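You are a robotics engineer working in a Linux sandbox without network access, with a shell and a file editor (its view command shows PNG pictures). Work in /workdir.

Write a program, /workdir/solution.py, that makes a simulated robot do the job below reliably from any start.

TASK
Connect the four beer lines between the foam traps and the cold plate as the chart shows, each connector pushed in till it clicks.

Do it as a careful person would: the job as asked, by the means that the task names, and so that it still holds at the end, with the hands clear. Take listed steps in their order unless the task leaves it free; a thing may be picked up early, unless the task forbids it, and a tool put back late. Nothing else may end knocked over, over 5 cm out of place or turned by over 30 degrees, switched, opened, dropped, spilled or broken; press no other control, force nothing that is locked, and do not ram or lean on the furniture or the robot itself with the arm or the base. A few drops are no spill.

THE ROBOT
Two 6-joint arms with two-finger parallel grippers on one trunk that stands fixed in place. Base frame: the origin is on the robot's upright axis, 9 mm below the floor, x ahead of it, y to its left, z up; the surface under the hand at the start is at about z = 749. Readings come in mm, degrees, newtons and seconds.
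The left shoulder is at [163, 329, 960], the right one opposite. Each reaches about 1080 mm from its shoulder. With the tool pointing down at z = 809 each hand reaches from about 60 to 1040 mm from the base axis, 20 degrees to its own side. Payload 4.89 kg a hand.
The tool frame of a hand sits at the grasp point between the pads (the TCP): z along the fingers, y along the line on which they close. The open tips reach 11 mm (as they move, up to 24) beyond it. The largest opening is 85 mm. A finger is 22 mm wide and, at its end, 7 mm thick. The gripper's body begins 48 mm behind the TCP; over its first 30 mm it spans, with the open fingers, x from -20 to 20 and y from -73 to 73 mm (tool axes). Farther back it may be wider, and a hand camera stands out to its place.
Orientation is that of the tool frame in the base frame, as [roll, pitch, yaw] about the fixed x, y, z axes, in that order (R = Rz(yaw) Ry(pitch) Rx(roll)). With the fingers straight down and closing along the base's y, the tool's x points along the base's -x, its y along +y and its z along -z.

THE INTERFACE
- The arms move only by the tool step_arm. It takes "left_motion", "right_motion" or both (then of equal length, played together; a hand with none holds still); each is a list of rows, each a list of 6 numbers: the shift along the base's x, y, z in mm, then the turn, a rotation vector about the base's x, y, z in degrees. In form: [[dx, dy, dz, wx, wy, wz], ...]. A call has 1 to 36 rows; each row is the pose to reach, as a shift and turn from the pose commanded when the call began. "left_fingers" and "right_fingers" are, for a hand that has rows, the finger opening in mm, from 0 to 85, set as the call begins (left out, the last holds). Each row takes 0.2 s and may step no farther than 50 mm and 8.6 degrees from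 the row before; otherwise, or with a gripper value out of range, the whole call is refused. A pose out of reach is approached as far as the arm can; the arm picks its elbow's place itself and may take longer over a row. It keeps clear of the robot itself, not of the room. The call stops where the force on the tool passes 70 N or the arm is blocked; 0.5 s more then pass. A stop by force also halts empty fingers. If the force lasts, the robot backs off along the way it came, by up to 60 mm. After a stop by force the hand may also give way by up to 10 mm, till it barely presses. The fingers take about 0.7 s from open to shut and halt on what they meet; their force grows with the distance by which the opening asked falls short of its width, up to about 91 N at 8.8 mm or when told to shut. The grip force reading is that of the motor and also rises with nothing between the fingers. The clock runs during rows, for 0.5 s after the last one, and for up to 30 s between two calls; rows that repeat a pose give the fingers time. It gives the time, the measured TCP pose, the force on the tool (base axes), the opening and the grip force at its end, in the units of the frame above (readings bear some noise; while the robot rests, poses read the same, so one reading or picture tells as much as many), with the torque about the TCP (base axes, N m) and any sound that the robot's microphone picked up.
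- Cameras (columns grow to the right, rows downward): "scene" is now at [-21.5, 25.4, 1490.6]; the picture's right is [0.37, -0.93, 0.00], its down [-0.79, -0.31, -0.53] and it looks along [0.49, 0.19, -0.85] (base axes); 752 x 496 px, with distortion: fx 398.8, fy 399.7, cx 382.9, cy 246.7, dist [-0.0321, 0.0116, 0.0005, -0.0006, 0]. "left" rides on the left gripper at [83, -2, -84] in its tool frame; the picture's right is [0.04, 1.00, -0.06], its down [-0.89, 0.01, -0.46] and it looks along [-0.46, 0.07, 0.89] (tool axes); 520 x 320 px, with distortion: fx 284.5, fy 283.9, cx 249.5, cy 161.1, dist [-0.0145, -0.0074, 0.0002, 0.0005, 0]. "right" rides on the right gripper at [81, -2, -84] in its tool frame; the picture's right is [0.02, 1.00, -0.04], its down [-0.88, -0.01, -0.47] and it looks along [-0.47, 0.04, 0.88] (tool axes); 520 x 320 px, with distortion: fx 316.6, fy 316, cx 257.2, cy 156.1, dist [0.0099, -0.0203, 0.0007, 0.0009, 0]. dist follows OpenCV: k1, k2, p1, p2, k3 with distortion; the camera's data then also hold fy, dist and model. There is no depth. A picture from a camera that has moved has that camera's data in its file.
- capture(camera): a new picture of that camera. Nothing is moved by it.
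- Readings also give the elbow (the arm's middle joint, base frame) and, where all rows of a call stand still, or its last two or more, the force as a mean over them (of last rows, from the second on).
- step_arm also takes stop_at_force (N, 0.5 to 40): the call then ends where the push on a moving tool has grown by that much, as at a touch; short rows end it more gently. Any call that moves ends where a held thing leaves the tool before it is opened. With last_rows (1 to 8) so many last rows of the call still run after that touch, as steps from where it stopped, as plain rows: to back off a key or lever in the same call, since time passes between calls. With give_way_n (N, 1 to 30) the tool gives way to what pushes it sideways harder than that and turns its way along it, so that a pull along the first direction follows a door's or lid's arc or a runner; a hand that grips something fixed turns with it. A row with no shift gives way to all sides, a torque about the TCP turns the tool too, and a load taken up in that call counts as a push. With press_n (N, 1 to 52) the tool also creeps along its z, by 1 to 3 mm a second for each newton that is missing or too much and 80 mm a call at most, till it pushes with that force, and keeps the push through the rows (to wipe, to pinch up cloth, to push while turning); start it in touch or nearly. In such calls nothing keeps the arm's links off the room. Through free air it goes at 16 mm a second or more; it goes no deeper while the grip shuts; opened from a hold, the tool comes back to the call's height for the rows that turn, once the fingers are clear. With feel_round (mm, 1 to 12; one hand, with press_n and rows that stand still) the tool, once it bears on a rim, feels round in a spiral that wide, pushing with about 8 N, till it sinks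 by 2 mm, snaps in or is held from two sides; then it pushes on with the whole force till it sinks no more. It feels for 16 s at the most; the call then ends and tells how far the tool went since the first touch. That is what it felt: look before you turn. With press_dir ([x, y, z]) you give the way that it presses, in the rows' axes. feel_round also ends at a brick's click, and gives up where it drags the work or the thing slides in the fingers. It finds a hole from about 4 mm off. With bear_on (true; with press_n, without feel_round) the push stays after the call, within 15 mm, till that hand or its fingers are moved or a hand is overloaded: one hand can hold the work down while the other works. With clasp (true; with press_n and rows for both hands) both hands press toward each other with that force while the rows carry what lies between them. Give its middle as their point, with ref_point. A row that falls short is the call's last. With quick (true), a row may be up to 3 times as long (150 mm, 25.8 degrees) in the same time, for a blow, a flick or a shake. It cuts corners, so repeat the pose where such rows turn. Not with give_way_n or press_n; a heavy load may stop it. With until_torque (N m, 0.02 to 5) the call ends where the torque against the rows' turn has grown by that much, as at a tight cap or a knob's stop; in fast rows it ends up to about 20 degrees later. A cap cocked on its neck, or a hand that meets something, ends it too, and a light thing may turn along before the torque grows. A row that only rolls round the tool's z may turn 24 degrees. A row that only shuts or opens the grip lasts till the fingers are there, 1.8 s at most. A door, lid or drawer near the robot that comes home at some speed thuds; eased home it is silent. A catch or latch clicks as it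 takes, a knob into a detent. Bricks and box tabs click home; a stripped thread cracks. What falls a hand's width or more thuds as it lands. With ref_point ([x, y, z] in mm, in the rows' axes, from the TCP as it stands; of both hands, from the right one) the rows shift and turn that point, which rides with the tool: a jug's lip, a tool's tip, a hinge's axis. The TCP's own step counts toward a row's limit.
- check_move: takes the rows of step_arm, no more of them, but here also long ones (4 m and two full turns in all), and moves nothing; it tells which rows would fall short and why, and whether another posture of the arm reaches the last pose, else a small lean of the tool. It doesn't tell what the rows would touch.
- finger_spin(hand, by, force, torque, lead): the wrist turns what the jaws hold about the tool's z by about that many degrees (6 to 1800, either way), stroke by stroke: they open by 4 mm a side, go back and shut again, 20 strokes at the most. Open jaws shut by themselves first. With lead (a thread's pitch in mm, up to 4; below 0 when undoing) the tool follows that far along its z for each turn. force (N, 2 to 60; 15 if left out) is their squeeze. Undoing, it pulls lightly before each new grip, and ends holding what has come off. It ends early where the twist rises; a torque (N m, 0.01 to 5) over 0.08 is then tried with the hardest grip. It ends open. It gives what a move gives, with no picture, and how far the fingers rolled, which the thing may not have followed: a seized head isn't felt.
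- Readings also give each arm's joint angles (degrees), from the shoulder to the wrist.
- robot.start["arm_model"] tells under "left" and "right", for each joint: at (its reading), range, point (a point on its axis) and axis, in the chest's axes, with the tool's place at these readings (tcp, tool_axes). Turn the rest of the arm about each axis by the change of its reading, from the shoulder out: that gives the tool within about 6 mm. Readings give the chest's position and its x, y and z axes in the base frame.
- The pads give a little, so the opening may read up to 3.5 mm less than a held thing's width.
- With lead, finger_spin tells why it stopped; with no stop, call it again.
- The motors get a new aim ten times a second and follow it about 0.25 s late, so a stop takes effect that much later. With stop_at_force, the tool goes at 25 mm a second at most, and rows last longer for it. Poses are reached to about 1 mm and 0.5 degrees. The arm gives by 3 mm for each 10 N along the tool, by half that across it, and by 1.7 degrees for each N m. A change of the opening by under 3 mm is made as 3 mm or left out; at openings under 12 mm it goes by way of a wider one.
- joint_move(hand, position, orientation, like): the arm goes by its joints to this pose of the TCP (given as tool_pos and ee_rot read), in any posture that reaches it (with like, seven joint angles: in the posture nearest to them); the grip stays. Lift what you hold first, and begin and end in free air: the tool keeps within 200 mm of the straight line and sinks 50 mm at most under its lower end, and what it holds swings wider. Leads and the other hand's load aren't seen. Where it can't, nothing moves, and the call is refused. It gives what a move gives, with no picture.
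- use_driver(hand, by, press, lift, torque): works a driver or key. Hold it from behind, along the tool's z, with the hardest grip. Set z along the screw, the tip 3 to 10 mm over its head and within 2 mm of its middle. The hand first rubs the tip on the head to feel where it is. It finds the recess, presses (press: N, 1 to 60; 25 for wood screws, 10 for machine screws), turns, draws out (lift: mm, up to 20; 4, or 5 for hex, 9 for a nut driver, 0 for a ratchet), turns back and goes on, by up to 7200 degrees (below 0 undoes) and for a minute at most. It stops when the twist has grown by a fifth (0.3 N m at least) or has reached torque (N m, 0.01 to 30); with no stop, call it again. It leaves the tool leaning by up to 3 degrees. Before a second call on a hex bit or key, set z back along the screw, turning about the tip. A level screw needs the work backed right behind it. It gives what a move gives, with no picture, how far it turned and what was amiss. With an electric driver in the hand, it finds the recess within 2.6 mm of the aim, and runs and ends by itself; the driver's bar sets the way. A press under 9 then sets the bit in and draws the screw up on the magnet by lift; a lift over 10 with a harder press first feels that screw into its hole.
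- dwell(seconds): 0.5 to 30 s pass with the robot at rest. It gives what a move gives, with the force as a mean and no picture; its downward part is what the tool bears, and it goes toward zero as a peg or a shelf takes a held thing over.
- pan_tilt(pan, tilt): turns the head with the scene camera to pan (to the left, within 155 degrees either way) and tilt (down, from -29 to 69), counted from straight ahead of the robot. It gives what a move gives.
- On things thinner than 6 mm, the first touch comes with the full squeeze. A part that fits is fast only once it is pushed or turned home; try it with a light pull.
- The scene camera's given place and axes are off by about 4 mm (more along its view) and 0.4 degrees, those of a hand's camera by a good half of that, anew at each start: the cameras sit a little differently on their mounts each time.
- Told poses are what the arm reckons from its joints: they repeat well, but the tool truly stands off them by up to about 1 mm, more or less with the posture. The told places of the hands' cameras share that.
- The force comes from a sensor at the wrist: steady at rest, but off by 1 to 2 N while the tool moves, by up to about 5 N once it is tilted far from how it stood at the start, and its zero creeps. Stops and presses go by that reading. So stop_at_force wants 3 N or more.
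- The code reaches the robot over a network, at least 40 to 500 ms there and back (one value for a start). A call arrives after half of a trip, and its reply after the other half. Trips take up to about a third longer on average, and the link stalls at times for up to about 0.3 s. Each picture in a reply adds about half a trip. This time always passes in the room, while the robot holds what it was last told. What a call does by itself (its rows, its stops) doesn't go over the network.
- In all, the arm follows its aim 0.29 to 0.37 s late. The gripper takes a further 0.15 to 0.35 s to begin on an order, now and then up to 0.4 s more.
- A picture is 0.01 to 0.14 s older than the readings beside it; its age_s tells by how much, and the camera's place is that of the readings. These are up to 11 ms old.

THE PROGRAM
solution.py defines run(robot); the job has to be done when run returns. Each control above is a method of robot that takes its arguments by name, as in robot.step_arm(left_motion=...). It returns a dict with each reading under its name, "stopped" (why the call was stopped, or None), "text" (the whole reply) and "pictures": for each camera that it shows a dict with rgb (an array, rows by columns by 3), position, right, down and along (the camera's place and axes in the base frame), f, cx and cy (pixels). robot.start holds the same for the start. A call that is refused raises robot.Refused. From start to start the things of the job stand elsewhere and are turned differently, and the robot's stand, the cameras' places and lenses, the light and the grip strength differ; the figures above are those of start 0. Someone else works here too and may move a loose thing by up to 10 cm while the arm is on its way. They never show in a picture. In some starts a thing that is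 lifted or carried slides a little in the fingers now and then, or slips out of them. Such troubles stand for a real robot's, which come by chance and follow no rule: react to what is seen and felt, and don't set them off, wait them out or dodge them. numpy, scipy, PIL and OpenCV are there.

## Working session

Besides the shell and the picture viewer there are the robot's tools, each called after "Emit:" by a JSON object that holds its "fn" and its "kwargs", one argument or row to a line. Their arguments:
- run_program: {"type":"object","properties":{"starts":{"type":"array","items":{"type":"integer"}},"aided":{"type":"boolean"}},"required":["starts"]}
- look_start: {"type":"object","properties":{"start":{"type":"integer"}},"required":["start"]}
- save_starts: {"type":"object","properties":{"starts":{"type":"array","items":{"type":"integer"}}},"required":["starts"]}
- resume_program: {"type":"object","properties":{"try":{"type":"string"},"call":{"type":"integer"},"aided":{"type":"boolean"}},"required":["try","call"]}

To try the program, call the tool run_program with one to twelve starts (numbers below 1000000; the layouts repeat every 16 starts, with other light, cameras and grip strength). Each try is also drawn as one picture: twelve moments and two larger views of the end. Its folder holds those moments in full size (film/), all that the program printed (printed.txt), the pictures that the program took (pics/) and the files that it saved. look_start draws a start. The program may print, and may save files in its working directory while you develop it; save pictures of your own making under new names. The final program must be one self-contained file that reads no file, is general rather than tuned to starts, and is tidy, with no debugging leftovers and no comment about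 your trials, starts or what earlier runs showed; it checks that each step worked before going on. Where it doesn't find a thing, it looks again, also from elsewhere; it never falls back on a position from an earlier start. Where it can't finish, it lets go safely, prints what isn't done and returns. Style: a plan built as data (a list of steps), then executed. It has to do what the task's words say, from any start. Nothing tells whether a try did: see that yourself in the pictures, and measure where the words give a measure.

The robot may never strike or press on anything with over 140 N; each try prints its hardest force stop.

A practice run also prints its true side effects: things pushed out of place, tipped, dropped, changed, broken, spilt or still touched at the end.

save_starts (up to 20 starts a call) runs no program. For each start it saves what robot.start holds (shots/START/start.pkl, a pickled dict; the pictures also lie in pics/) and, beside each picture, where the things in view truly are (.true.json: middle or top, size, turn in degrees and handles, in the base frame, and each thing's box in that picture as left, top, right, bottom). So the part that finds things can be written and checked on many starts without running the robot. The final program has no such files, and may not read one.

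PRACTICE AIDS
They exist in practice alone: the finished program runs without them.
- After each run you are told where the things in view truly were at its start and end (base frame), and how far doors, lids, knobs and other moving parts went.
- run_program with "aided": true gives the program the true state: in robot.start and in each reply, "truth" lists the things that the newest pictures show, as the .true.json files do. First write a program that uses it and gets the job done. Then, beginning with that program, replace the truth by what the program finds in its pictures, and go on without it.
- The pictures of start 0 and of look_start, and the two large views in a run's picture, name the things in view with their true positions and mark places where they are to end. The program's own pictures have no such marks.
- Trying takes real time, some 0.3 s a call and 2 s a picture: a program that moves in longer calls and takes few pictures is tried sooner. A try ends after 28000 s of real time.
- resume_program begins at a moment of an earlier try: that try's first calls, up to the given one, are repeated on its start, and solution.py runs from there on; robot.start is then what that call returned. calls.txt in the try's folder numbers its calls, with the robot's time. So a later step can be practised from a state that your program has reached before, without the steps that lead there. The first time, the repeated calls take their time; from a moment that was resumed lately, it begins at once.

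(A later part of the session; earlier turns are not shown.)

```bash
cd /workdir && ls && wc -l src/*.py && cat src/10_head.py src/40_table.py
```

```text
build.sh
dev
pics
runs
shots
solution.py
src
src_014
src_018
start0
  154 src/10_head.py
  129 src/20_sockets.py
  106 src/30_shapes.py
  218 src/40_table.py
   69 src/45_chart.py
  168 src/50_arms.py
  292 src/60_grips.py
  160 src/65_insertion.py
  545 src/70_job.py
 1841 total
"""Connect the four beer lines between the foam traps and the cold plate as the chart shows.

The left hand serves the foam traps and the right hand the cold plate. The robot finds the two
rows of sockets, calibrates each hand camera on them and reads the chart. Then, line by line, it
takes one connector in each hand, carries the line over and pushes each connector in until it
clicks. Lengths are in mm, angles in degrees and forces in newtons, all in the base frame.
"""
import functools
import itertools
from dataclasses import dataclass, field, replace

import cv2
import numpy as np
from scipy import ndimage
from scipy.optimize import least_squares
from scipy.spatial import cKDTree
from scipy.spatial.transform import Rotation

HANDS = ("left", "right")
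OTHER = {"left": "right", "right": "left"}
SIDE = {"left": 1, "right": -1}
SOCKET_NAMES = {"left": ("ALE", "PALE", "PORTER", "CIDER"),
                "right": ("socket 1", "socket 2", "socket 3", "socket 4")}
COLOURS = ("red", "yellow", "blue", "white")
UP = np.array([0.0, 0.0, 1.0])

# Rough sizes of the things; places, heights and the sockets' spacing are measured at each start.
TABLE_GUESS = 742.0
SOCKET_HEIGHT, SOCKET_PITCH, SOCKET_RADIUS = 40.0, 50.0, 11.5
BLOCK_HALF_WIDTH, BLOCK_DEPTH, BLOCK_HEIGHT = 111.0, 95.0, 78.0
TRAP_SETBACK, TRAP_HALF_WIDTH, TRAP_HEIGHT = 8.0, 95.0, 150.0
PIN_LENGTH, BARREL_LENGTH, BARREL_RADIUS, FERRULE_LENGTH = 13.7, 29.4, 7.8, 7.8
PIN_RADIUS, BARREL_GAPS = 4.2, (13.3, 17.5)
TUBE_RADIUS, TUBE_LENGTH, TUBE_STEP = 3.5, 470.0, 8.0
CHART_SETBACK = 260.0
# The table in front of the blocks, counted from between their faces: (inward, left) of two
# corners. A wall stands along its left edge.
WORK_AREA = (-274.0, -400.0), (70.0, 376.0)
EDGE, BRINK = -250.0, -236.0


class Trouble(Exception):
    """A step did not work; the message says what was seen or felt."""


# ------------------------------------------------------------------------------------ geometry

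def unit(v):
    v = np.asarray(v, float)
    return v / np.linalg.norm(v, axis=-1, keepdims=True)


def ahead(heading):
    """The level unit vector with this heading."""
    angle = np.radians(np.asarray(heading, float))
    return np.stack([np.cos(angle), np.sin(angle), 0.0 * angle], -1)


def heading_of(v):
    return float(np.degrees(np.arctan2(v[1], v[0])))


def wrap(angle):
    return (angle + 180.0) % 360.0 - 180.0


def turn(vector):
    """The matrix of a rotation vector in degrees."""
    return Rotation.from_rotvec(vector, degrees=True).as_matrix()


def turn_between(first, second):
    """The rotation vector, in degrees about the base axes, that takes one frame to another."""
    return Rotation.from_matrix(second @ first.T).as_rotvec(degrees=True)


def tool_axes(heading, lean, roll=0.0):
    """Fingers down, tips leaning toward the heading, camera behind; roll moves the wrist right."""
    tilt = Rotation.from_euler("ZXY", [heading, roll, -lean], degrees=True).as_matrix()
    return tilt @ np.diag([-1.0, 1.0, -1.0])


class View:
    """A picture with its camera. A correction is a shift and a turn in the camera's own axes."""

    def __init__(self, picture, correction=np.zeros(6)):
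        self.picture = picture
        self.rgb = np.asarray(picture["rgb"], np.float32)
        u, _, vt = np.linalg.svd(np.array([picture[k] for k in ("right", "down", "along")]).T)
        self.told = np.array(picture["position"], float), u @ vt
        self.focal = np.array([picture["f"], picture.get("fy", picture["f"])])
        self.centre = np.array([picture["cx"], picture["cy"]])
        self.dist = np.array(picture.get("dist", np.zeros(5)), float)
        self.correct(correction)

    def correct(self, correction):
        position, axes = self.told
        self.position = position + axes @ correction[:3]
        self.axes = axes @ turn(correction[3:])

    def project(self, points):
        """Pixels of points; those behind the camera or far outside its field get -1000."""
        q = (np.asarray(points, float) - self.position) @ self.axes
        depth = np.maximum(q[..., 2], 1e-3)
        x, y = np.clip(q[..., 0] / depth, -9, 9), np.clip(q[..., 1] / depth, -9, 9)
        k1, k2, p1, p2, k3 = self.dist
        r = x * x + y * y
        gain = 1 + r * (k1 + r * (k2 + r * k3))
        bent = np.stack([x * gain + 2 * p1 * x * y + p2 * (r + 2 * x * x),
                         y * gain + 2 * p2 * x * y + p1 * (r + 2 * y * y)], -1)
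        return np.where((r < 3)[..., None], bent * self.focal + self.centre, -1000.0)

    def rays(self, pixels):
        pixels = np.asarray(pixels, float)
        matrix = np.array([[self.focal[0], 0, self.centre[0]], [0, self.focal[1], self.centre[1]],
                           [0, 0, 1]])
        flat = cv2.undistortPoints(pixels.reshape(-1, 1, 2), matrix, self.dist).reshape(-1, 2)
        rays = unit(np.c_[flat, np.ones(len(flat))] @ self.axes.T)
        return rays.reshape(pixels.shape[:-1] + (3,))

    def on_plane(self, pixels, point, normal=UP):
        rays = self.rays(pixels)
        return self.position + rays * ((point - self.position) @ normal / (rays @ normal))[..., None]

    def sees(self, points, border=1.0):
        pixels = self.project(points)
        size = np.array(self.rgb.shape[1::-1]) - 1
        return np.all((pixels >= border) & (pixels <= size - border), axis=-1)

    def sees_past(self, points, shapes):
        """Which of the points are in the picture and not behind one of the convex shapes."""
        hidden = np.zeros(self.rgb.shape[:2], np.uint8)
        for shape in shapes:
            pixels = self.project(shape)
            pixels = pixels[pixels[:, 0] > -999].astype(np.int32)
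            if len(pixels) > 2:
                cv2.fillConvexPoly(hidden, cv2.convexHull(pixels), 1)
        hidden = cv2.dilate(hidden, np.ones((3, 3))).astype(np.float32)
        return self.sees(points) & (self.sample(hidden, points) < 0.5)

    def colours(self, points, blur=0.0):
        rgb = cv2.GaussianBlur(self.rgb, (0, 0), blur) if blur else self.rgb
        return np.stack([self.sample(rgb[..., k], points) for k in range(3)], -1)

    def sample(self, image, points):
        """Values of a one-channel image of this view at the pixels of the points."""
        pixels = self.project(points)
        return ndimage.map_coordinates(image, [pixels[..., 1], pixels[..., 0]], order=1,
                                       mode="nearest")

    def log_grey(self, blur):
        return np.log(cv2.GaussianBlur(self.rgb.mean(2), (0, 0), blur) + 6.0)


# --------------------------------------------------------------------------- lines on the table

def ramp(values, low, high):
    return np.clip((values - low) / (high - low), 0.0, 1.0)


def peaks(score, least, apart):
    """The cells where a map is highest within some distance, the highest first."""
    tops = (score == ndimage.maximum_filter(score, 5)) & (score > least)
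    found = []
    for cell in np.argwhere(tops)[np.argsort(-score[tops])[:200]]:
        if all(np.linalg.norm(cell - other) > apart for other in found):
            found.append(cell)
    return [tuple(cell) for cell in found]


def chroma(rgb):
    """Red and blue against green, as log ratios."""
    logs = np.log(rgb + 4.0 + 0.08 * rgb.max(-1, keepdims=True))
    return logs[..., ::2] - logs[..., 1:2]


def strong_colours(tint, slack=0.0):
    """How surely a chroma, counted from that of the background, is red, yellow or blue."""
    redder, bluer = tint[..., 0], tint[..., 1]
    hue, depth = np.degrees(np.arctan2(bluer, redder)), np.hypot(redder, bluer)
    return {"red": ramp(depth, 0.3, 0.65) * ramp(abs(hue) - slack, 38, 26),
            "yellow": ramp(depth, 0.15, 0.45) * ramp(abs(hue + 72) - slack, 32, 22),
            "blue": ramp(depth, 0.22, 0.5) * ramp(abs(hue - 105) - slack, 35, 24)}


def looks_empty(view, mouth, hiding):
    """Whether the socket at this frame's origin shows as a dark, colourless spot on its face."""
    barrel = mouth.point(*box_points((-5, -4, 2), (-2, 4, 5), (3, 4, 3)).T)
    face = mouth.point(0, *np.meshgrid([-26, -22, -18, 18, 22, 26], [-5, 0, 5])).reshape(-1, 3)
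    if not view.sees_past(barrel, hiding).all():
        return False
    barrel, face = view.colours(barrel).mean(0), view.colours(face).mean(0)
    return barrel.max() < 0.9 * face.max() and np.linalg.norm(chroma(barrel) - chroma(face)) < 0.4


@dataclass(eq=False)
class Piece:
    """A barrel or a bit of tube on the table; heading is toward the line's end."""
    colour: str
    centre: np.ndarray
    heading: float
    score: float
    radius: float = BARREL_RADIUS

    def point(self, along, across=0.0):
        along, across = (np.asarray(a, float)[..., None] for a in (along, across))
        return self.centre + along * ahead(self.heading) + across * ahead(self.heading + 90)


class TopView:
    """Pictures redrawn from above: for each cell, the lines' colours and whether it is bare."""

    def __init__(self, frame, low, high, cell):
        low, high = np.maximum(low, WORK_AREA[0]), np.minimum(high, WORK_AREA[1])
        self.frame, self.low, self.cell = frame, low, cell
        self.x, self.y = np.meshgrid(*(np.arange(a, b, cell) for a, b in zip(low, high)),
                                     indexing="ij")
        self.points = frame.point(self.x, self.y, BARREL_RADIUS)
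        self.paint = {colour: np.zeros(self.x.shape, np.float32) for colour in COLOURS}
        self.clutter = np.ones(self.x.shape, np.float32)
        self.seen = np.zeros(self.x.shape, np.float32)
        self.steepness = np.zeros(self.x.shape, np.float32)

    def add(self, view, hiding, table_chroma=None):
        """Draw in a view, less what the convex shapes hide. Gives the table's chroma in it."""
        seen = view.sees_past(self.points, hiding)
        if seen.sum() < 100:
            return table_chroma
        rgb = view.colours(self.points, 0.8)
        if table_chroma is None:
            middle = seen & (abs(self.x + 130) < 110) & (abs(self.y) < 280)
            table_chroma = np.median(chroma(rgb)[middle if middle.sum() > 100 else seen], axis=0)
        tint = chroma(rgb) - table_chroma
        paint = strong_colours(tint)
        glaring = ramp(rgb[..., :2].min(2), 200, 225) * ramp(tint[..., 1], -0.04, -0.14)
        paint["yellow"] = np.maximum(paint["yellow"], glaring)
        # Deep shade has the hue of the yellow line, but is not brighter than what lies round it.
        shade = (tint[..., 1] < 0) * (tint[..., 0] > -0.1) * (rgb[..., 0] < np.median(rgb[seen, 0]))
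        paint["yellow"] *= ramp(self.brighter(rgb[..., 0], seen), 0.08, 0.35)
        pale = self.brighter(rgb[..., 1:].mean(2), seen) + 0.6 * tint.sum(2).clip(None, 0.25)
        paint["white"] = (ramp(pale, 0.2, 0.42) * ramp(tint.sum(2), 0.0, 0.12)
                          * ramp(sum(paint.values()), 0.7, 0.2))
        odd = ramp(np.linalg.norm(tint, axis=2), 0.3, 0.55) * ~shade
        clutter = np.maximum(odd, sum(paint.values()))
        steepness = seen * unit(view.position - self.points)[..., 2]
        better = steepness > self.steepness
        for old, new in [(self.clutter, clutter), (self.seen, seen), (self.steepness, steepness)]:
            old[better] = new[better]
        for colour in COLOURS:
            self.paint[colour][better] = paint[colour][better]
        return table_chroma

    def brighter(self, channel, seen):
        """The log ratio of a channel to its surroundings."""
        nearest = ndimage.distance_transform_edt(~seen | (self.x < EDGE), return_indices=True)[1]
        light = np.log(channel + 6.0)
        table = (45 * light[tuple(nearest)]).astype(np.uint8)
        return seen * (light - cv2.medianBlur(table, int(52 / self.cell) | 1) / 45.0)

    def at(self, image, points, outside=0.0):
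        index = (self.frame.local(points)[..., :2] - self.low) / self.cell
        return ndimage.map_coordinates(image, np.moveaxis(index, -1, 0), order=1, cval=outside)

    def stencil(self, heading, patches):
        """A filter that adds up weighted means over (along, across, weight) rectangles."""
        steps = np.arange(-int(52 / self.cell), int(52 / self.cell) + 1) * self.cell
        x, y = np.meshgrid(steps, steps, indexing="ij")
        c, s, _ = ahead(heading - self.frame.heading)
        kernel = np.zeros(x.shape, np.float32)
        for along, across, weight in patches:
            patch = np.ones(x.shape)
            for value, (low, high) in ((c * x + s * y, along), (c * y - s * x, across)):
                patch *= ramp(np.minimum(value - low, high - value), -self.cell / 2, self.cell / 2)
            kernel += weight * patch / patch.sum()
        return kernel

    def barrels(self):
        return {colour: self.connectors(colour) for colour in COLOURS}

    def pins(self):
        """Where the barrels' pins must lie; they mirror the table and hardly show themselves."""
        maps = {colour: np.zeros(self.x.shape, np.float32) for colour in COLOURS}
        for piece in itertools.chain(*self.barrels.values()):
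            along, across, _ = Row(piece.centre, piece.heading).local(self.points).T
            maps[piece.colour].T[(along > 0) & (along < BARREL_LENGTH / 2 + PIN_LENGTH)
                                 & (abs(across) < PIN_RADIUS + 0.5)] = 1
        return maps

    def connectors(self, colour):
        """Barrels, the clearest first: wider than the tube behind them, with none of it ahead."""
        patches = [((-14, 14), (-4, 4), 0.3), ((16, 24), (-8, 8), -0.3), ((24, 44), (-9, 9), -0.7),
                   ((-46, -26), (-4, 4), 0.45)]
        for along, (inner, outer), weight in [((-14, 14), (4, 7.5), 0.45),
                                              ((-15, 15), (9.5, 15), -0.6),
                                              ((-26, -17), (6, 13), -0.25)]:
            patches += [(along, (inner, outer), weight), (along, (-outer, -inner), weight)]
        headings = np.arange(0, 360, 10)
        scores = np.array([cv2.filter2D(self.paint[colour], -1, self.stencil(heading, patches),
                                        borderType=cv2.BORDER_CONSTANT) for heading in headings])
        best, way = scores.max(0), headings[scores.argmax(0)]
        found = [self.centred(Piece(colour, self.points[cell], way[cell], best[cell]))
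                 for cell in peaks(best, 1.0, 45 / self.cell)]
        return [piece for piece in found if self.width(piece) > 11.5]

    def centred(self, piece):
        """The barrel, moved and turned onto the middle of its colour."""
        along, across = np.meshgrid(np.arange(-21, 21.1), np.arange(-10.5, 11))
        for _ in range(6):
            paint = self.at(self.paint[piece.colour], piece.point(along, across)) + 1e-6
            rear, front = (np.average(across, weights=paint * (abs(along - a) < 6)) for a in (-7, 7))
            forward = np.average(along, weights=paint * (abs(across) > 4))
            piece = replace(piece, centre=piece.point(forward, (rear + front) / 2),
                            heading=piece.heading + 0.5 * np.degrees((front - rear) / 14))
        return piece

    def width(self, piece):
        along, across = np.meshgrid(np.arange(-10, 10.1), np.arange(-13, 13.1))
        return np.median(self.at(self.paint[piece.colour], piece.point(along, across)).sum(0))

    def follow(self, connector):
        """Bits of the tube, one to a step, from a connector back along its line."""
        fine, coarse = (cv2.GaussianBlur(self.paint[connector.colour], (0, 0), blur / self.cell)
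                        for blur in (3.0, 12.0))
        ridge = fine * ramp(coarse, 0.55, 0.42)
        bends = np.array([-28, -16, -7, 0, 7, 16, 28])
        places = connector.point(-BARREL_LENGTH / 2 - FERRULE_LENGTH, np.arange(-15, 16, 3))[:, None]
        headings = np.full((len(places), 1), connector.heading, float)
        gains = np.zeros(len(places))
        for _ in range(int(TUBE_LENGTH / TUBE_STEP)):
            parent = np.repeat(np.arange(len(gains)), len(bends))
            bend = np.tile(bends, len(gains))
            heading = headings[parent, -1] + bend
            place = places[parent, -1] - TUBE_STEP * ahead(heading)
            gain = gains[parent] + self.at(ridge, place) - (bend / 45) ** 2
            gain -= (np.linalg.norm(places[parent] - place[:, None], axis=2) < 0.8 * TUBE_STEP).any(1)
            order = np.argsort(-gain)
            _, first = np.unique(np.c_[place / 3, heading / 10][order].round(), axis=0,
                                 return_index=True)
            keep = order[np.sort(first)[:80]]
            places = np.concatenate([places[parent[keep]], place[keep, None]], axis=1)
            headings, gains = np.c_[headings[parent[keep]], heading[keep]], gain[keep]
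        scores = self.at(ridge, places[0])
        last = np.argmax(np.cumsum(scores - 0.25))
        smooth = ndimage.gaussian_filter1d(headings[0], 1.0)
        return [Piece(connector.colour, places[0, k] - (BARREL_RADIUS - TUBE_RADIUS) * UP, smooth[k],
                      scores[k], TUBE_RADIUS) for k in range(2, last)]

    def tube_near(self, piece):
        """The bit of tube that lies about where this one was seen, or None."""
        along, across = np.meshgrid(np.arange(-12, 12.1, 2), np.arange(-4, 4.1))
        weights, best = np.exp(-(across / 3) ** 2), None
        for shift, swing in itertools.product(np.arange(-10, 10.1, 0.5), range(-24, 25, 4)):
            moved = replace(piece, centre=piece.point(0, shift), heading=piece.heading + swing)
            paint = self.at(self.paint[piece.colour], moved.point(along, across))
            moved.score = np.average(paint, weights=weights)
            if moved.score > (best.score if best else 0.5):
                best = moved
        return best

    def others(self, colour):
        """The map of all that is not bare table, less the line of this colour."""
        own = cv2.dilate(self.paint[colour], np.ones((int(5 / self.cell) | 1,) * 2))
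        rest = sum(self.paint[name] + self.pins[name] for name in COLOURS if name != colour)
        rest += self.wider_than(self.paint[colour], 24)
        return np.maximum(self.clutter - 2 * own, rest).clip(0, 1) * (self.x > EDGE)

    def wider_than(self, image, width):
        disc = cv2.getStructuringElement(cv2.MORPH_ELLIPSE, (int(width / self.cell) | 1,) * 2)
        return cv2.morphologyEx(image, cv2.MORPH_OPEN, disc)
```

```bash
cd /workdir && cat src/70_job.py
```

```text
# ----------------------------------------------------------------------------------------- job

ROUNDS = 30


@dataclass(eq=False)
class Step:
    words: str
    action: object
    arguments: tuple = ()


def execute(steps):
    for step in steps:
        print('STEP', step.words)
        try:
            step.action(*step.arguments)
        except Trouble as trouble:
            raise Trouble(f"could not {step.words}: {trouble}") from None


class Job:
    def __init__(self, robot):
        self.robot, self.arms = robot, Arms(robot)
        self.rig = self.planner = self.top = None
        self.lines, self.held, self.table_chroma = {}, {}, {}

    def use_rig(self, traps, plate):
        self.rig = Rig(traps, plate)
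        self.planner = Planner(self.arms, self.rig)

    def partner(self, end):
        return next(other for other in self.lines[end.colour] if other is not end)

    # moving about

    def make_room(self, hand, path):
        other = OTHER[hand]
        if not all(self.planner.hands_apart({hand: pose, other: self.arms.aim[other]}) for pose in path):
            if other in self.held:
                raise Trouble("the other hand is in the way")
            self.travel(other, self.planner.aside(other), 85, alone=True)

    def route(self, hand, goal, gap, alone=False):
        """A way to the goal that the arm can follow. The other hand steps aside if it has to."""
        for path in itertools.islice(self.planner.ways(hand, goal, gap), 0, 40, 8):
            if not alone:
                self.make_room(hand, path)
            if self.arms.can_follow(hand, path):
                return path
        raise Trouble(f"the {hand} hand finds no free way")

    def travel(self, hand, goal, gap, alone=False):
        """Take an empty hand to a pose through free air; its fingers open only on arrival."""
        narrow = min(gap, round(self.arms.gap(hand)))
        if abs(self.planner.swing(goal) - self.planner.swing(self.arms.aim[hand])) > 165:
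            self.travel(hand, self.planner.overview(hand), narrow, alone)
        stopped = self.arms.go(hand, *self.route(hand, goal, narrow, alone), fingers=narrow)
        if not stopped and self.arms.lag(hand) > 8:
            stopped = self.arms.go(hand, *[goal] * 5)
        if stopped or self.arms.lag(hand) > 8:
            self.arms.aim[hand] = self.arms.pose(hand)
            raise Trouble(f"the {hand} hand did not arrive ({stopped})")
        if gap > narrow + 3:
            self.arms.set_fingers(hand, gap)

    def park(self, shift=(0.0, 0.0)):
        for hand in HANDS:
            goal = self.planner.overview(hand, shift)
            if np.abs(self.arms.aim[hand].row_to(goal)).max() > 3 or self.arms.gap(hand) < 80:
                self.travel(hand, goal, 85)

    def rise(self, hand, gap):
        """Let go and draw the fingers up, opening wider. If a line hangs on, give it slack."""
        self.held.pop(hand, None)
        self.arms.set_fingers(hand, gap)
        clear = self.arms.aim[hand].drawn_back(18)
        up = max(125 - self.rig.frame.local(clear.position)[2], 0) * UP
        for opening in (42, 60, 85):
            self.arms.go(hand, clear, step=20)
            if all(self.planner.fits(hand, pose, opening) for pose in (clear, clear.shifted(up))):
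                gap = opening
            if not self.arms.go(hand, clear.shifted(up), fingers=gap, step=20, stop_at_force=8):
                return
            print('  hooked', self.arms.force(hand))
            slack = clear.shifted(20 * ahead(heading_of(self.arms.force(hand))))
            if self.planner.fits(hand, slack, gap):
                clear = slack

    # looking

    def find_rig(self):
        height = TABLE_GUESS + SOCKET_HEIGHT
        pair = find_row_pair(View(self.robot.start["pictures"]["scene"]), height)
        for left, right, head in (([0, 0, 150], [0, 0, 150], None), ([0, 0, 0], [0, -220, 0], None),
                                  ([0, 0, 0], [0, 0, 0], (15, 48)), ([60, -60, 100], [0, 0, 0], (30, 55)),
                                  ([0, 0, 0], [-60, -100, 80], (-5, 45))):
            if pair is None:
                self.arms.move({hand: [self.arms.aim[hand].shifted(shift)]
                                for hand, shift in zip(HANDS, (left, right))})
                if head:
                    self.robot.pan_tilt(pan=head[0], tilt=head[1])
                pair = find_row_pair(self.arms.look("scene"), height)
        if pair is None:
            raise Trouble("no two rows of four sockets are in sight")
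        self.use_rig(*pair)
        self.arms.move({hand: [self.planner.overview(hand)] for hand in HANDS})

    def measure_row(self, hand):
        """Fit the sockets' places, and the camera's seat on the hand, to views from several sides."""
        row, sightings, error = self.rig.rows[hand], [], np.inf
        stands = [(0, 0, 300), (40, 0, 300), (-40, 0, 300), (0, 25, 320), (0, -25, 320), (0, 0, 220),
                  (25, 15, 280), (-25, 15, 280), (20, 0, 250), (-20, 0, 250), (0, 10, 350)]
        for number, (yaw, roll, distance) in enumerate(stands):
            if number > 5 and len(sightings) >= 20:
                break
            axes = tool_axes(row.heading + yaw, LEAN, roll)
            poses = [self.arms.viewpoint(hand, row.point(0, left, 0), axes, distance, 29)
                     for left in (0, -50, 50, -100)]
            try:
                self.travel(hand, next(p for p in poses if self.planner.fits(hand, p, 20, 12.0)), 20)
            except (StopIteration, Trouble):
                continue
            view = self.arms.look(hand)
            seen = [row] if len(sightings) >= 7 else [
                r for r in find_rows(view, row.middle[2]) if np.linalg.norm(r.middle - row.middle) < 35]
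            if seen:
                pixels = [socket_pixel(view, seen[0], socket) for socket in seen[0].sockets]
                sightings += [(view, k, pixel) for k, pixel in enumerate(pixels) if pixel is not None]
            if len(sightings) >= 7:
                row, self.arms.correction[hand], error = fit_row(sightings, row)
        print(hand, number, len(sightings), row.middle, round(row.heading, 1), round(row.pitch, 2), round(error, 2))
        if len(sightings) < 10 or error > 0.6:
            raise Trouble("the views of the sockets do not agree")
        self.use_rig(*{**self.rig.rows, hand: row}.values())
        self.travel(hand, self.planner.overview(hand), 85)

    def chart_views(self):
        frame = self.rig.frame
        for left, distance, yaw in ((-70, 430, 0), (-70, 520, 0), (-30, 470, 20), (-110, 380, 10)):
            for lean in (22, 30, 40):
                pose = self.arms.viewpoint("right", frame.point(CHART_SETBACK, left, 130),
                                           tool_axes(frame.heading + yaw, lean), distance, 22)
                if self.planner.fits("right", pose, 85, 12.0) and self.arms.can_follow("right", [pose]):
                    self.travel("right", pose, 85)
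                    yield self.arms.look("right")
                    break
            self.travel("right", self.planner.aside("right"), 85)
            yield self.arms.look("scene")

    def learn_chart(self):
        chart = next(filter(None, (read_chart(view, self.rig.frame) for view in self.chart_views())), None)
        if chart is None:
            raise Trouble("no view shows its eight dots")
        self.lines = {colour: [End(colour, hand, socket) for hand, socket in zip(HANDS, sockets)]
                      for colour, sockets in chart.items()}
        print(chart)

    def fingers(self):
        return [self.arms.pose(hand).to_base(finger_points(self.arms.gap(hand), side))
                for hand in HANDS for side in (-1, 1)]

    def draw(self, top, camera, view):
        self.table_chroma[camera] = top.add(view, self.rig.outlines() + self.fingers(),
                                            self.table_chroma.get(camera))

    def check_plugs(self, hand, view):
        for end in itertools.chain(*self.lines.values()):
            mouth = Row(self.rig.socket(end.hand, end.socket), self.rig.frame.heading)
            if end.hand == hand and end.plugged and looks_empty(view, mouth, self.fingers()):
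                print(f"Trying again: {end} has come out")
                end.plugged, end.half_in = False, True
                del self.rig.plugs[hand, end.socket]

    def survey(self, shift):
        """Look down with both hands: check what is plugged in and find the ends that are loose."""
        self.park(shift)
        self.top = TopView(self.rig.frame, *WORK_AREA, 2.0)
        for hand in HANDS:
            view = self.arms.look(hand)
            self.draw(self.top, hand, view)
            self.check_plugs(hand, view)
        for ends in self.lines.values():
            if not all(end.plugged for end in ends):
                self.find_ends(ends)

    def plugged_piece(self, end):
        centre = self.rig.socket(end.hand, end.socket) - BARREL_LENGTH / 2 * self.rig.frame.inward
        return Piece(end.colour, np.r_[centre[:2], self.rig.table + BARREL_RADIUS],
                     self.rig.frame.heading, 1.0)

    def loose_connectors(self, top, colour):
        home = [self.plugged_piece(end).centre for end in self.lines[colour] if end.plugged]
        return [piece for piece in top.barrels[colour][:4]
                if all(np.linalg.norm(piece.centre - place) > 30 for place in home)]

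    def find_ends(self, ends):
        """Start at a plugged end or the clearest connector; the other end lies where its tube leads."""
        loose = [end for end in ends if not end.plugged]
        seen = [(piece, self.top.follow(piece))
                for piece in self.loose_connectors(self.top, ends[0].colour)]
        seen = sorted((pair for pair in seen if len(pair[1]) >= 3),
                      key=lambda pair: -pair[0].score - len(pair[1]) / 50)
        if len(loose) == 1:
            found, tube = [], self.top.follow(self.plugged_piece(self.partner(loose[0])))
        else:
            found, seen, tube = seen[:1], seen[1:], seen[0][1] if seen else []
        if tube:
            rest = TUBE_LENGTH - len(tube) * TUBE_STEP + 70
            seen = [pair for pair in seen if np.linalg.norm(pair[0].centre - tube[-1].centre) < rest]
        if len(tube) > 10:
            seen.append((None, [replace(piece, heading=piece.heading + 180) for piece in tube[:8:-1]]))
        found += seen[:1]
        found.sort(key=lambda pair: -self.rig.frame.local((pair[0] or pair[1][0]).centre)[1])
        if len(found) < len(loose):
            found = [(None, [])] * len(loose)
        for end, (connector, tube) in zip(loose, found):
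            end.connector, end.tube = connector, tube
            print(' ', end.colour, end.hand, connector and (self.rig.frame.local(connector.centre), round(wrap(connector.heading - self.rig.frame.heading)), round(float(connector.score), 2)), len(tube))

    def see_piece(self, grip):
        """The piece as the hand sees it from above its grip, and the map round it.

        The fingers may hide or shade it, so they are moved away if it does not show.
        """
        hand, middle = grip.hand, self.rig.frame.local(grip.piece.centre)[:2]
        for back, gap in ((0, 36), (25, 85), (90, 85)):
            pose = grip.hover.drawn_back(back)
            if self.planner.fits(hand, pose, gap):
                self.travel(hand, pose, gap)
                top = TopView(self.rig.frame, middle - 140, middle + 140, 1.0)
                self.draw(top, hand, self.arms.look(hand))
                if grip.piece.radius == TUBE_RADIUS:
                    piece = top.tube_near(grip.piece)
                else:
                    piece = min(self.loose_connectors(top, grip.end.colour), default=None,
                                key=lambda piece: np.linalg.norm(piece.centre - grip.piece.centre))
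                    grip.end.connector = piece
                if piece:
                    return piece, top
                print('  not seen', back)
        raise Trouble("it is not there")

    def look_closely(self, grip):
        """Hover over a grip, see how the end lies now, and give the grip that suits that."""
        for _ in range(3):
            piece, top = self.see_piece(grip)
            better = self.planner.best_grip(grip.end, piece, top, grip.firm, [grip.hand])
            print('  close', piece and (piece.centre, (piece.centre - grip.piece.centre), round(wrap(piece.heading - grip.piece.heading)), round(float(piece.score), 2)), better and (better.lean, better.gap, round(better.cost, 1)), TRUTH(grip.end.colour))
            if not better:
                raise Trouble("there is no room for the fingers")
            if (np.linalg.norm(piece.centre - grip.piece.centre) < 15
                    and np.linalg.norm(turn_between(grip.pose.axes, better.pose.axes)) < 20):
                if self.arms.gap(grip.hand) > 40:
                    self.arms.set_fingers(grip.hand, 36)
                return better
            grip = better
        raise Trouble("it is somewhere else at each look")

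    # handling

    def take(self, grip):
        try:
            grip = self.look_closely(grip)
            self.close_on(grip)
        except Trouble:
            grip.end.misses.append((grip.piece.centre, grip.firm))
            raise

    def land(self, grip):
        """Lower the open fingers round the piece. Gives how far above their place they stop."""
        self.arms.settle(grip.hand, grip.near, 0.8)
        touched = self.arms.go(grip.hand, grip.pose, step=3, stop_at_force=7)
        pose = self.arms.pose(grip.hand)
        if touched:
            self.arms.go(grip.hand, pose.shifted(UP))
        return pose.position[2] - grip.pose.position[2]

    def close_on(self, grip):
        arms, hand, piece = self.arms, grip.hand, grip.piece
        arms.go(hand, grip.hover.toward(grip.near, 0.4), grip.near, fingers=grip.gap, step=20)
        short = self.land(grip)
        if short > 2.5 and grip.gap > 2 * piece.radius + 8:
            grip = replace(grip, gap=2 * piece.radius + 5)
            arms.go(hand, grip.near, fingers=grip.gap, step=5)
            short = self.land(grip)
        if short < (2.5 if grip.firm else 10):
            arms.set_fingers(hand, 3.5 if piece.radius == TUBE_RADIUS else 10.5 * grip.by_the_tips)
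            arms.go(hand, arms.aim[hand])
        gap, pose = arms.gap(hand), arms.pose(hand)
        print('  took', round(short, 1), gap, arms.force(hand), np.array(grip.pose.row_to(pose)))
        least, most = BARREL_GAPS if grip.firm else (max(piece.radius - 0.3, 4.6), 2 * piece.radius + 3)
        if not least < gap < most:
            self.rise(hand, grip.gap)
            raise Trouble(f"the fingers stand {gap:.0f} mm apart, {short:.0f} mm above their place")
        across = unit(pose.axes[:, 1] * [1, 1, 0])
        centre = piece.centre - across * pose.to_tool(piece.centre)[1] / (across @ pose.axes[:, 1])
        if grip.firm:
            centre[2] = self.rig.table + gap / 2
            DEV['ctx'] = (grip.end.colour, grip.lean, pose.to_tool(centre)); arms.look(hand)
        self.held[hand] = replace(grip, pose=pose, piece=replace(piece, centre=centre))
        if grip.firm:
            arms.go(hand, pose.shifted(2 * UP))

    def take_from_socket(self, end):
        """Feel for a connector that may sit loose in its socket, and draw it out to begin anew."""
        hand, piece, inward = end.hand, self.plugged_piece(end), self.rig.frame.inward
        end.half_in = False
        grip = Grip(end, hand, piece, True, 16, 28, grip_pose(piece, (-3, 0), piece.heading, 16, 0), 0)
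        mouth = self.mouth(grip)
        self.travel(hand, mouth.shifted(9 * inward).drawn_back(50), grip.gap)
        self.arms.go(hand, mouth.shifted(9 * inward), step=5, stop_at_force=7)
        self.arms.set_fingers(hand, 0)
        self.held[hand] = grip
        self.check_grips()
        self.arms.go(hand, mouth.shifted(-12 * inward), step=3)

    def check_grips(self):
        for hand, grip in list(self.held.items()):
            if self.arms.gap(hand) < (BARREL_GAPS[0] if grip.firm else 4.4):
                raise Trouble(f"{grip.end} has slipped; the fingers are {self.arms.gap(hand):.0f} mm apart")

    def haul(self, paths):
        """Move hands that hold a line. Go on after a jolt, but stop if the line keeps pulling."""
        rows = self.arms.rows(paths, 25)
        for _ in range(3):
            stopped = self.arms.move(rows, stop_at_force=16)
            self.check_grips()
            if not stopped:
                return
            print('  jolt', [self.arms.force(hand) for hand in paths])
            if any(np.linalg.norm(self.arms.force(hand)) > 4 for hand in paths):
                break
            rows = self.arms.still_ahead(rows)
        raise Trouble("the line does not come along")

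    def lift(self, hands, height):
        """Draw held ends back from under whatever lies on their pins, and raise them."""
        paths = {}
        for hand in hands:
            grip, pose = self.held[hand], self.arms.aim[hand]
            up = max(grip.pose.position[2] + height - pose.position[2], 0.0) * UP
            for back in (14 * (up[2] > height - 5), 0):
                paths[hand] = [pose.shifted(share * up - back * ahead(grip.piece.heading))
                               for share in (0.25, 1.0)]
                if all(self.planner.fits(hand, pose, 16) for pose in paths[hand]):
                    break
        self.haul(paths)

    def slide_out(self, hand):
        """Draw a barrel a short way with the finger tips. It counts as a miss if it stays put."""
        grip = self.held[hand]
        grip.end.misses.append((grip.piece.centre, False))
        for length in (32, 24, 16, 8):
            goal = grip.pose.shifted(length * unit(grip.slant) + UP)
            if self.planner.fits(hand, goal, grip.gap):
                self.arms.go(hand, goal, step=5, stop_at_force=8)
                break
        self.rise(hand, grip.gap)

    def loop(self, colour):
        return self.rig.loop(*(end.socket for end in self.lines[colour]))

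    def lay_down(self, hand):
        """Lift the held end clear, trail it onto a free part of the table and let go."""
        grip, other = self.held[hand], self.partner(self.held[hand].end)
        far_end = self.plugged_piece(other) if other.plugged else other.connector or other.tube[0]
        if OTHER[hand] in self.held:
            far_end = replace(far_end, centre=self.arms.aim[OTHER[hand]].position)
        loops = np.vstack([self.loop(colour) for colour in COLOURS if colour != other.colour])
        tied = other.plugged or OTHER[hand] in self.held
        places = self.planner.resting_poses(grip, self.top, far_end, tied, loops)
        height, trail = 55 + 0.8 * grip.lead, 0.6 * grip.lead
        # Trailing a hanging end out pushes the far end back, which must not go over the edge.
        if not tied and self.rig.frame.local(far_end.centre)[0] < BRINK + trail:
            height, trail = min(height, 100), 0
        self.lift([hand], height)
        for pose, way in itertools.islice(places, 0, 40, 5):
            try:
                path = self.route(hand, pose.shifted(height * UP + trail * way), 16)
            except Trouble:
                continue
            print('  lay', self.rig.frame.local(pose.position + grip.lead * way), np.array(grip.pose.row_to(pose)))
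            self.haul({hand: path})
            self.arms.go(hand, pose.shifted(0.7 * UP), step=5, stop_at_force=8)
            self.rise(hand, grip.gap)
            grip.end.moved_clear = True
            grip.end.connector = Piece(other.colour, pose.position + grip.lead * way, heading_of(way), 0)
            return
        raise Trouble("there is no free place for it")

    def move_clear(self, hand):
        if self.held[hand].by_the_tips:
            self.slide_out(hand)
        else:
            self.lay_down(hand)

    def carry(self):
        """Lift the held ends and turn them toward their sockets."""
        self.lift(list(self.held), CARRY_HEIGHT)
        goals = {hand: self.planner.standby(self.mouth(grip)) for hand, grip in self.held.items()}
        if len(goals) == 2:
            while not self.planner.hands_apart({**goals, "right": goals["right"].shifted(40 * self.rig.frame.left)}):
                goals["right"] = goals["right"].shifted(-15 * self.rig.frame.left)
        self.haul({hand: self.route(hand, goal, 16, alone=len(goals) == 2)
                   for hand, goal in goals.items()})

    def mouth(self, grip):
        pose = self.planner.mouth(grip)
        if pose is None:
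            raise Trouble("the socket is out of reach with this grip")
        return pose

    def plug(self, hand):
        grip, mouth = self.held[hand], self.mouth(self.held[hand])
        self.haul({hand: [self.planner.standby(mouth), mouth.shifted(-9 * self.rig.frame.inward)]})
        g = self.held[hand]; DEV['ctx'] = (g.end.colour, g.lean, g.pose.to_tool(g.piece.centre)); self.arms.look(hand)
        print('  held', self.arms.pose(hand).to_base(DEV['ctx'][2]), TRUTH(g.end.colour), self.arms.force(hand))
        insertion = Insertion(self.planner, grip, mouth)
        try:
            execute([Step("feel for the socket", insertion.find_socket),
                     Step("ease the pin in", insertion.ease_in),
                     Step("push till it clicks", insertion.push_home),
                     Step("try it with a light pull", insertion.pull)])
        except Trouble:
            insertion.withdraw()
            grip.end.half_in = not insertion.holds_barrel()
            raise
        self.rise(hand, 28)
        grip.end.plugged = True
        self.rig.add_plug(hand, grip.end.socket)
        self.travel(hand, self.planner.overview(hand), 85, alone=True)

    def free_hands(self):
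        """Lay down whatever is held, or failing that lower it where it is, and let go."""
        for hand in list(self.held):
            moved = np.linalg.norm(self.arms.pose(hand).position - self.held[hand].pose.position)
            if self.arms.gap(hand) < 4.4 or moved < 4:
                self.rise(hand, self.held[hand].gap)
            else:
                self.held[hand].firm = False
        for hand in list(self.held):
            try:
                self.lay_down(hand)
            except Trouble:
                if hand in self.held and self.arms.gap(hand) > 4.4:
                    drop = self.arms.aim[hand].position[2] - self.held[hand].pose.position[2] - 2
                    self.arms.go(hand, self.arms.aim[hand].shifted(-drop * UP), step=4, stop_at_force=6)
                self.rise(hand, 28)

    # deciding

    def in_the_way(self, ends):
        """The loose connectors of other lines that this line's loop would cover."""
        return [end for end in self.loose_ends() if end.colour != ends[0].colour and end.connector
                and np.linalg.norm(self.loop(ends[0].colour) - end.connector.centre, axis=1).min() < 27]

    def line_cost(self, loose):
        """A line that is half done goes first, then those that lie on top or nearer the blocks."""
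        tube = np.array([piece.centre for end in loose for piece in end.tube])
        above = {end.colour for end in self.loose_ends()} - {loose[0].colour}
        covered = sum(self.top.at(self.top.paint[name], tube).sum() for name in above) / len(loose)
        return (min(covered, 4) - self.rig.frame.local(tube)[:, 0].mean() / 25
                + 2 * sum(len(end.misses) for end in loose) - 10 * (len(loose) == 1))

    def by_the_face(self, end):
        return self.rig.frame.local((end.connector or end.tube[0]).centre)[0] > -60

    def first_to_move(self, end):
        """Moving one end may push the other off the table, so an end at the brink comes first."""
        other = self.partner(end)
        if other.connector and not other.plugged and len(other.misses) < 2:
            if self.rig.frame.local(other.connector.centre)[0] < BRINK:
                return other
        return end

    def line_plan(self, ends):
        """The cost and the steps of the next thing to do for a line, or None if there is none."""
        loose = [end for end in ends if not end.plugged]
        for end in loose:
            if end.half_in:
                return -np.inf, [Step(f"take {end} from its socket", self.take_from_socket, (end,)),
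                                 Step(f"push home {end}", self.plug, (end.hand,))]
        if not loose or not all(end.tube for end in loose):
            return None
        grips = [self.planner.firm_grip(end, self.top) for end in loose]
        awkward = [end for end, grip in zip(loose, grips) if not grip]
        covered = [end for end in self.in_the_way(ends) if not end.moved_clear and not end.misses]
        shifts = [self.planner.any_grip(self.first_to_move(end), self.top)
                  for end in awkward or covered]
        cost = (self.line_cost(loose) + sum(grip.cost / 2 for grip in grips + shifts if grip)
                + 4 * len(awkward) + 12 * shifts.count(None))
        if any(shifts) and any(map(self.by_the_face, awkward)):
            cost -= 12
        else:
            cost += 7 * len(self.in_the_way(ends))
        print('  plan', ends[0].colour, round(cost, 1), [g and (g.lean, round(g.cost, 1)) for g in grips], [g and (g.end.colour, g.hand, g.piece.radius, g.lean, round(g.cost, 1)) for g in shifts])
        if any(shifts):
            grip = min(filter(None, shifts), key=lambda grip: grip.cost)
            return cost, [Step(f"take {grip.end}", self.take, (grip,)),
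                          Step(f"lay {grip.end} in the clear", self.move_clear, (grip.hand,))]
        grips = [grip for grip in grips if grip]
        if len(grips) == 2 and not self.planner.hands_apart({grip.hand: grip.pose for grip in grips}):
            grips = grips[:1]
        steps = [Step(f"take {grip.end}", self.take, (grip,)) for grip in grips]
        steps += [Step(f"carry the {ends[0].colour} line to its sockets", self.carry)]
        steps += [Step(f"push home {grip.end}", self.plug, (grip.hand,)) for grip in grips]
        return (cost, steps) if grips else None

    def loose_ends(self):
        return [end for ends in self.lines.values() for end in ends if not end.plugged]

    def connect_lines(self):
        shifts = itertools.cycle([(-30, -40), (40, -20), (0, -70), (0, 0)])
        shift = (0, 0)
        for _ in range(ROUNDS):
            try:
                self.survey(shift)
                if not self.loose_ends():
                    return
                plans = list(filter(None, map(self.line_plan, self.lines.values())))
                if plans:
                    execute(min(plans, key=lambda plan: plan[0])[1])
                else:
                    shift = next(shifts)
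            except Trouble as trouble:
                print(f"Trying again: {trouble}")
                self.free_hands()
        raise Trouble("there were too many tries")


def run(robot):
    job = Job(robot)
    plan = [Step("find the foam traps and the cold plate", job.find_rig),
            Step("measure the foam traps' sockets", job.measure_row, ("left",)),
            Step("measure the cold plate's sockets", job.measure_row, ("right",)),
            Step("read the chart", job.learn_chart),
            Step("connect the lines", job.connect_lines)]
    try:
        execute(plan)
        print("All four lines are connected as the chart shows.")
    except (Trouble, robot.Refused) as trouble:
        job.free_hands()
        left_over = ", ".join(map(str, job.loose_ends())) if job.lines else "all four lines"
        print(f"Stopped: {trouble}. Not connected: {left_over}.")
```

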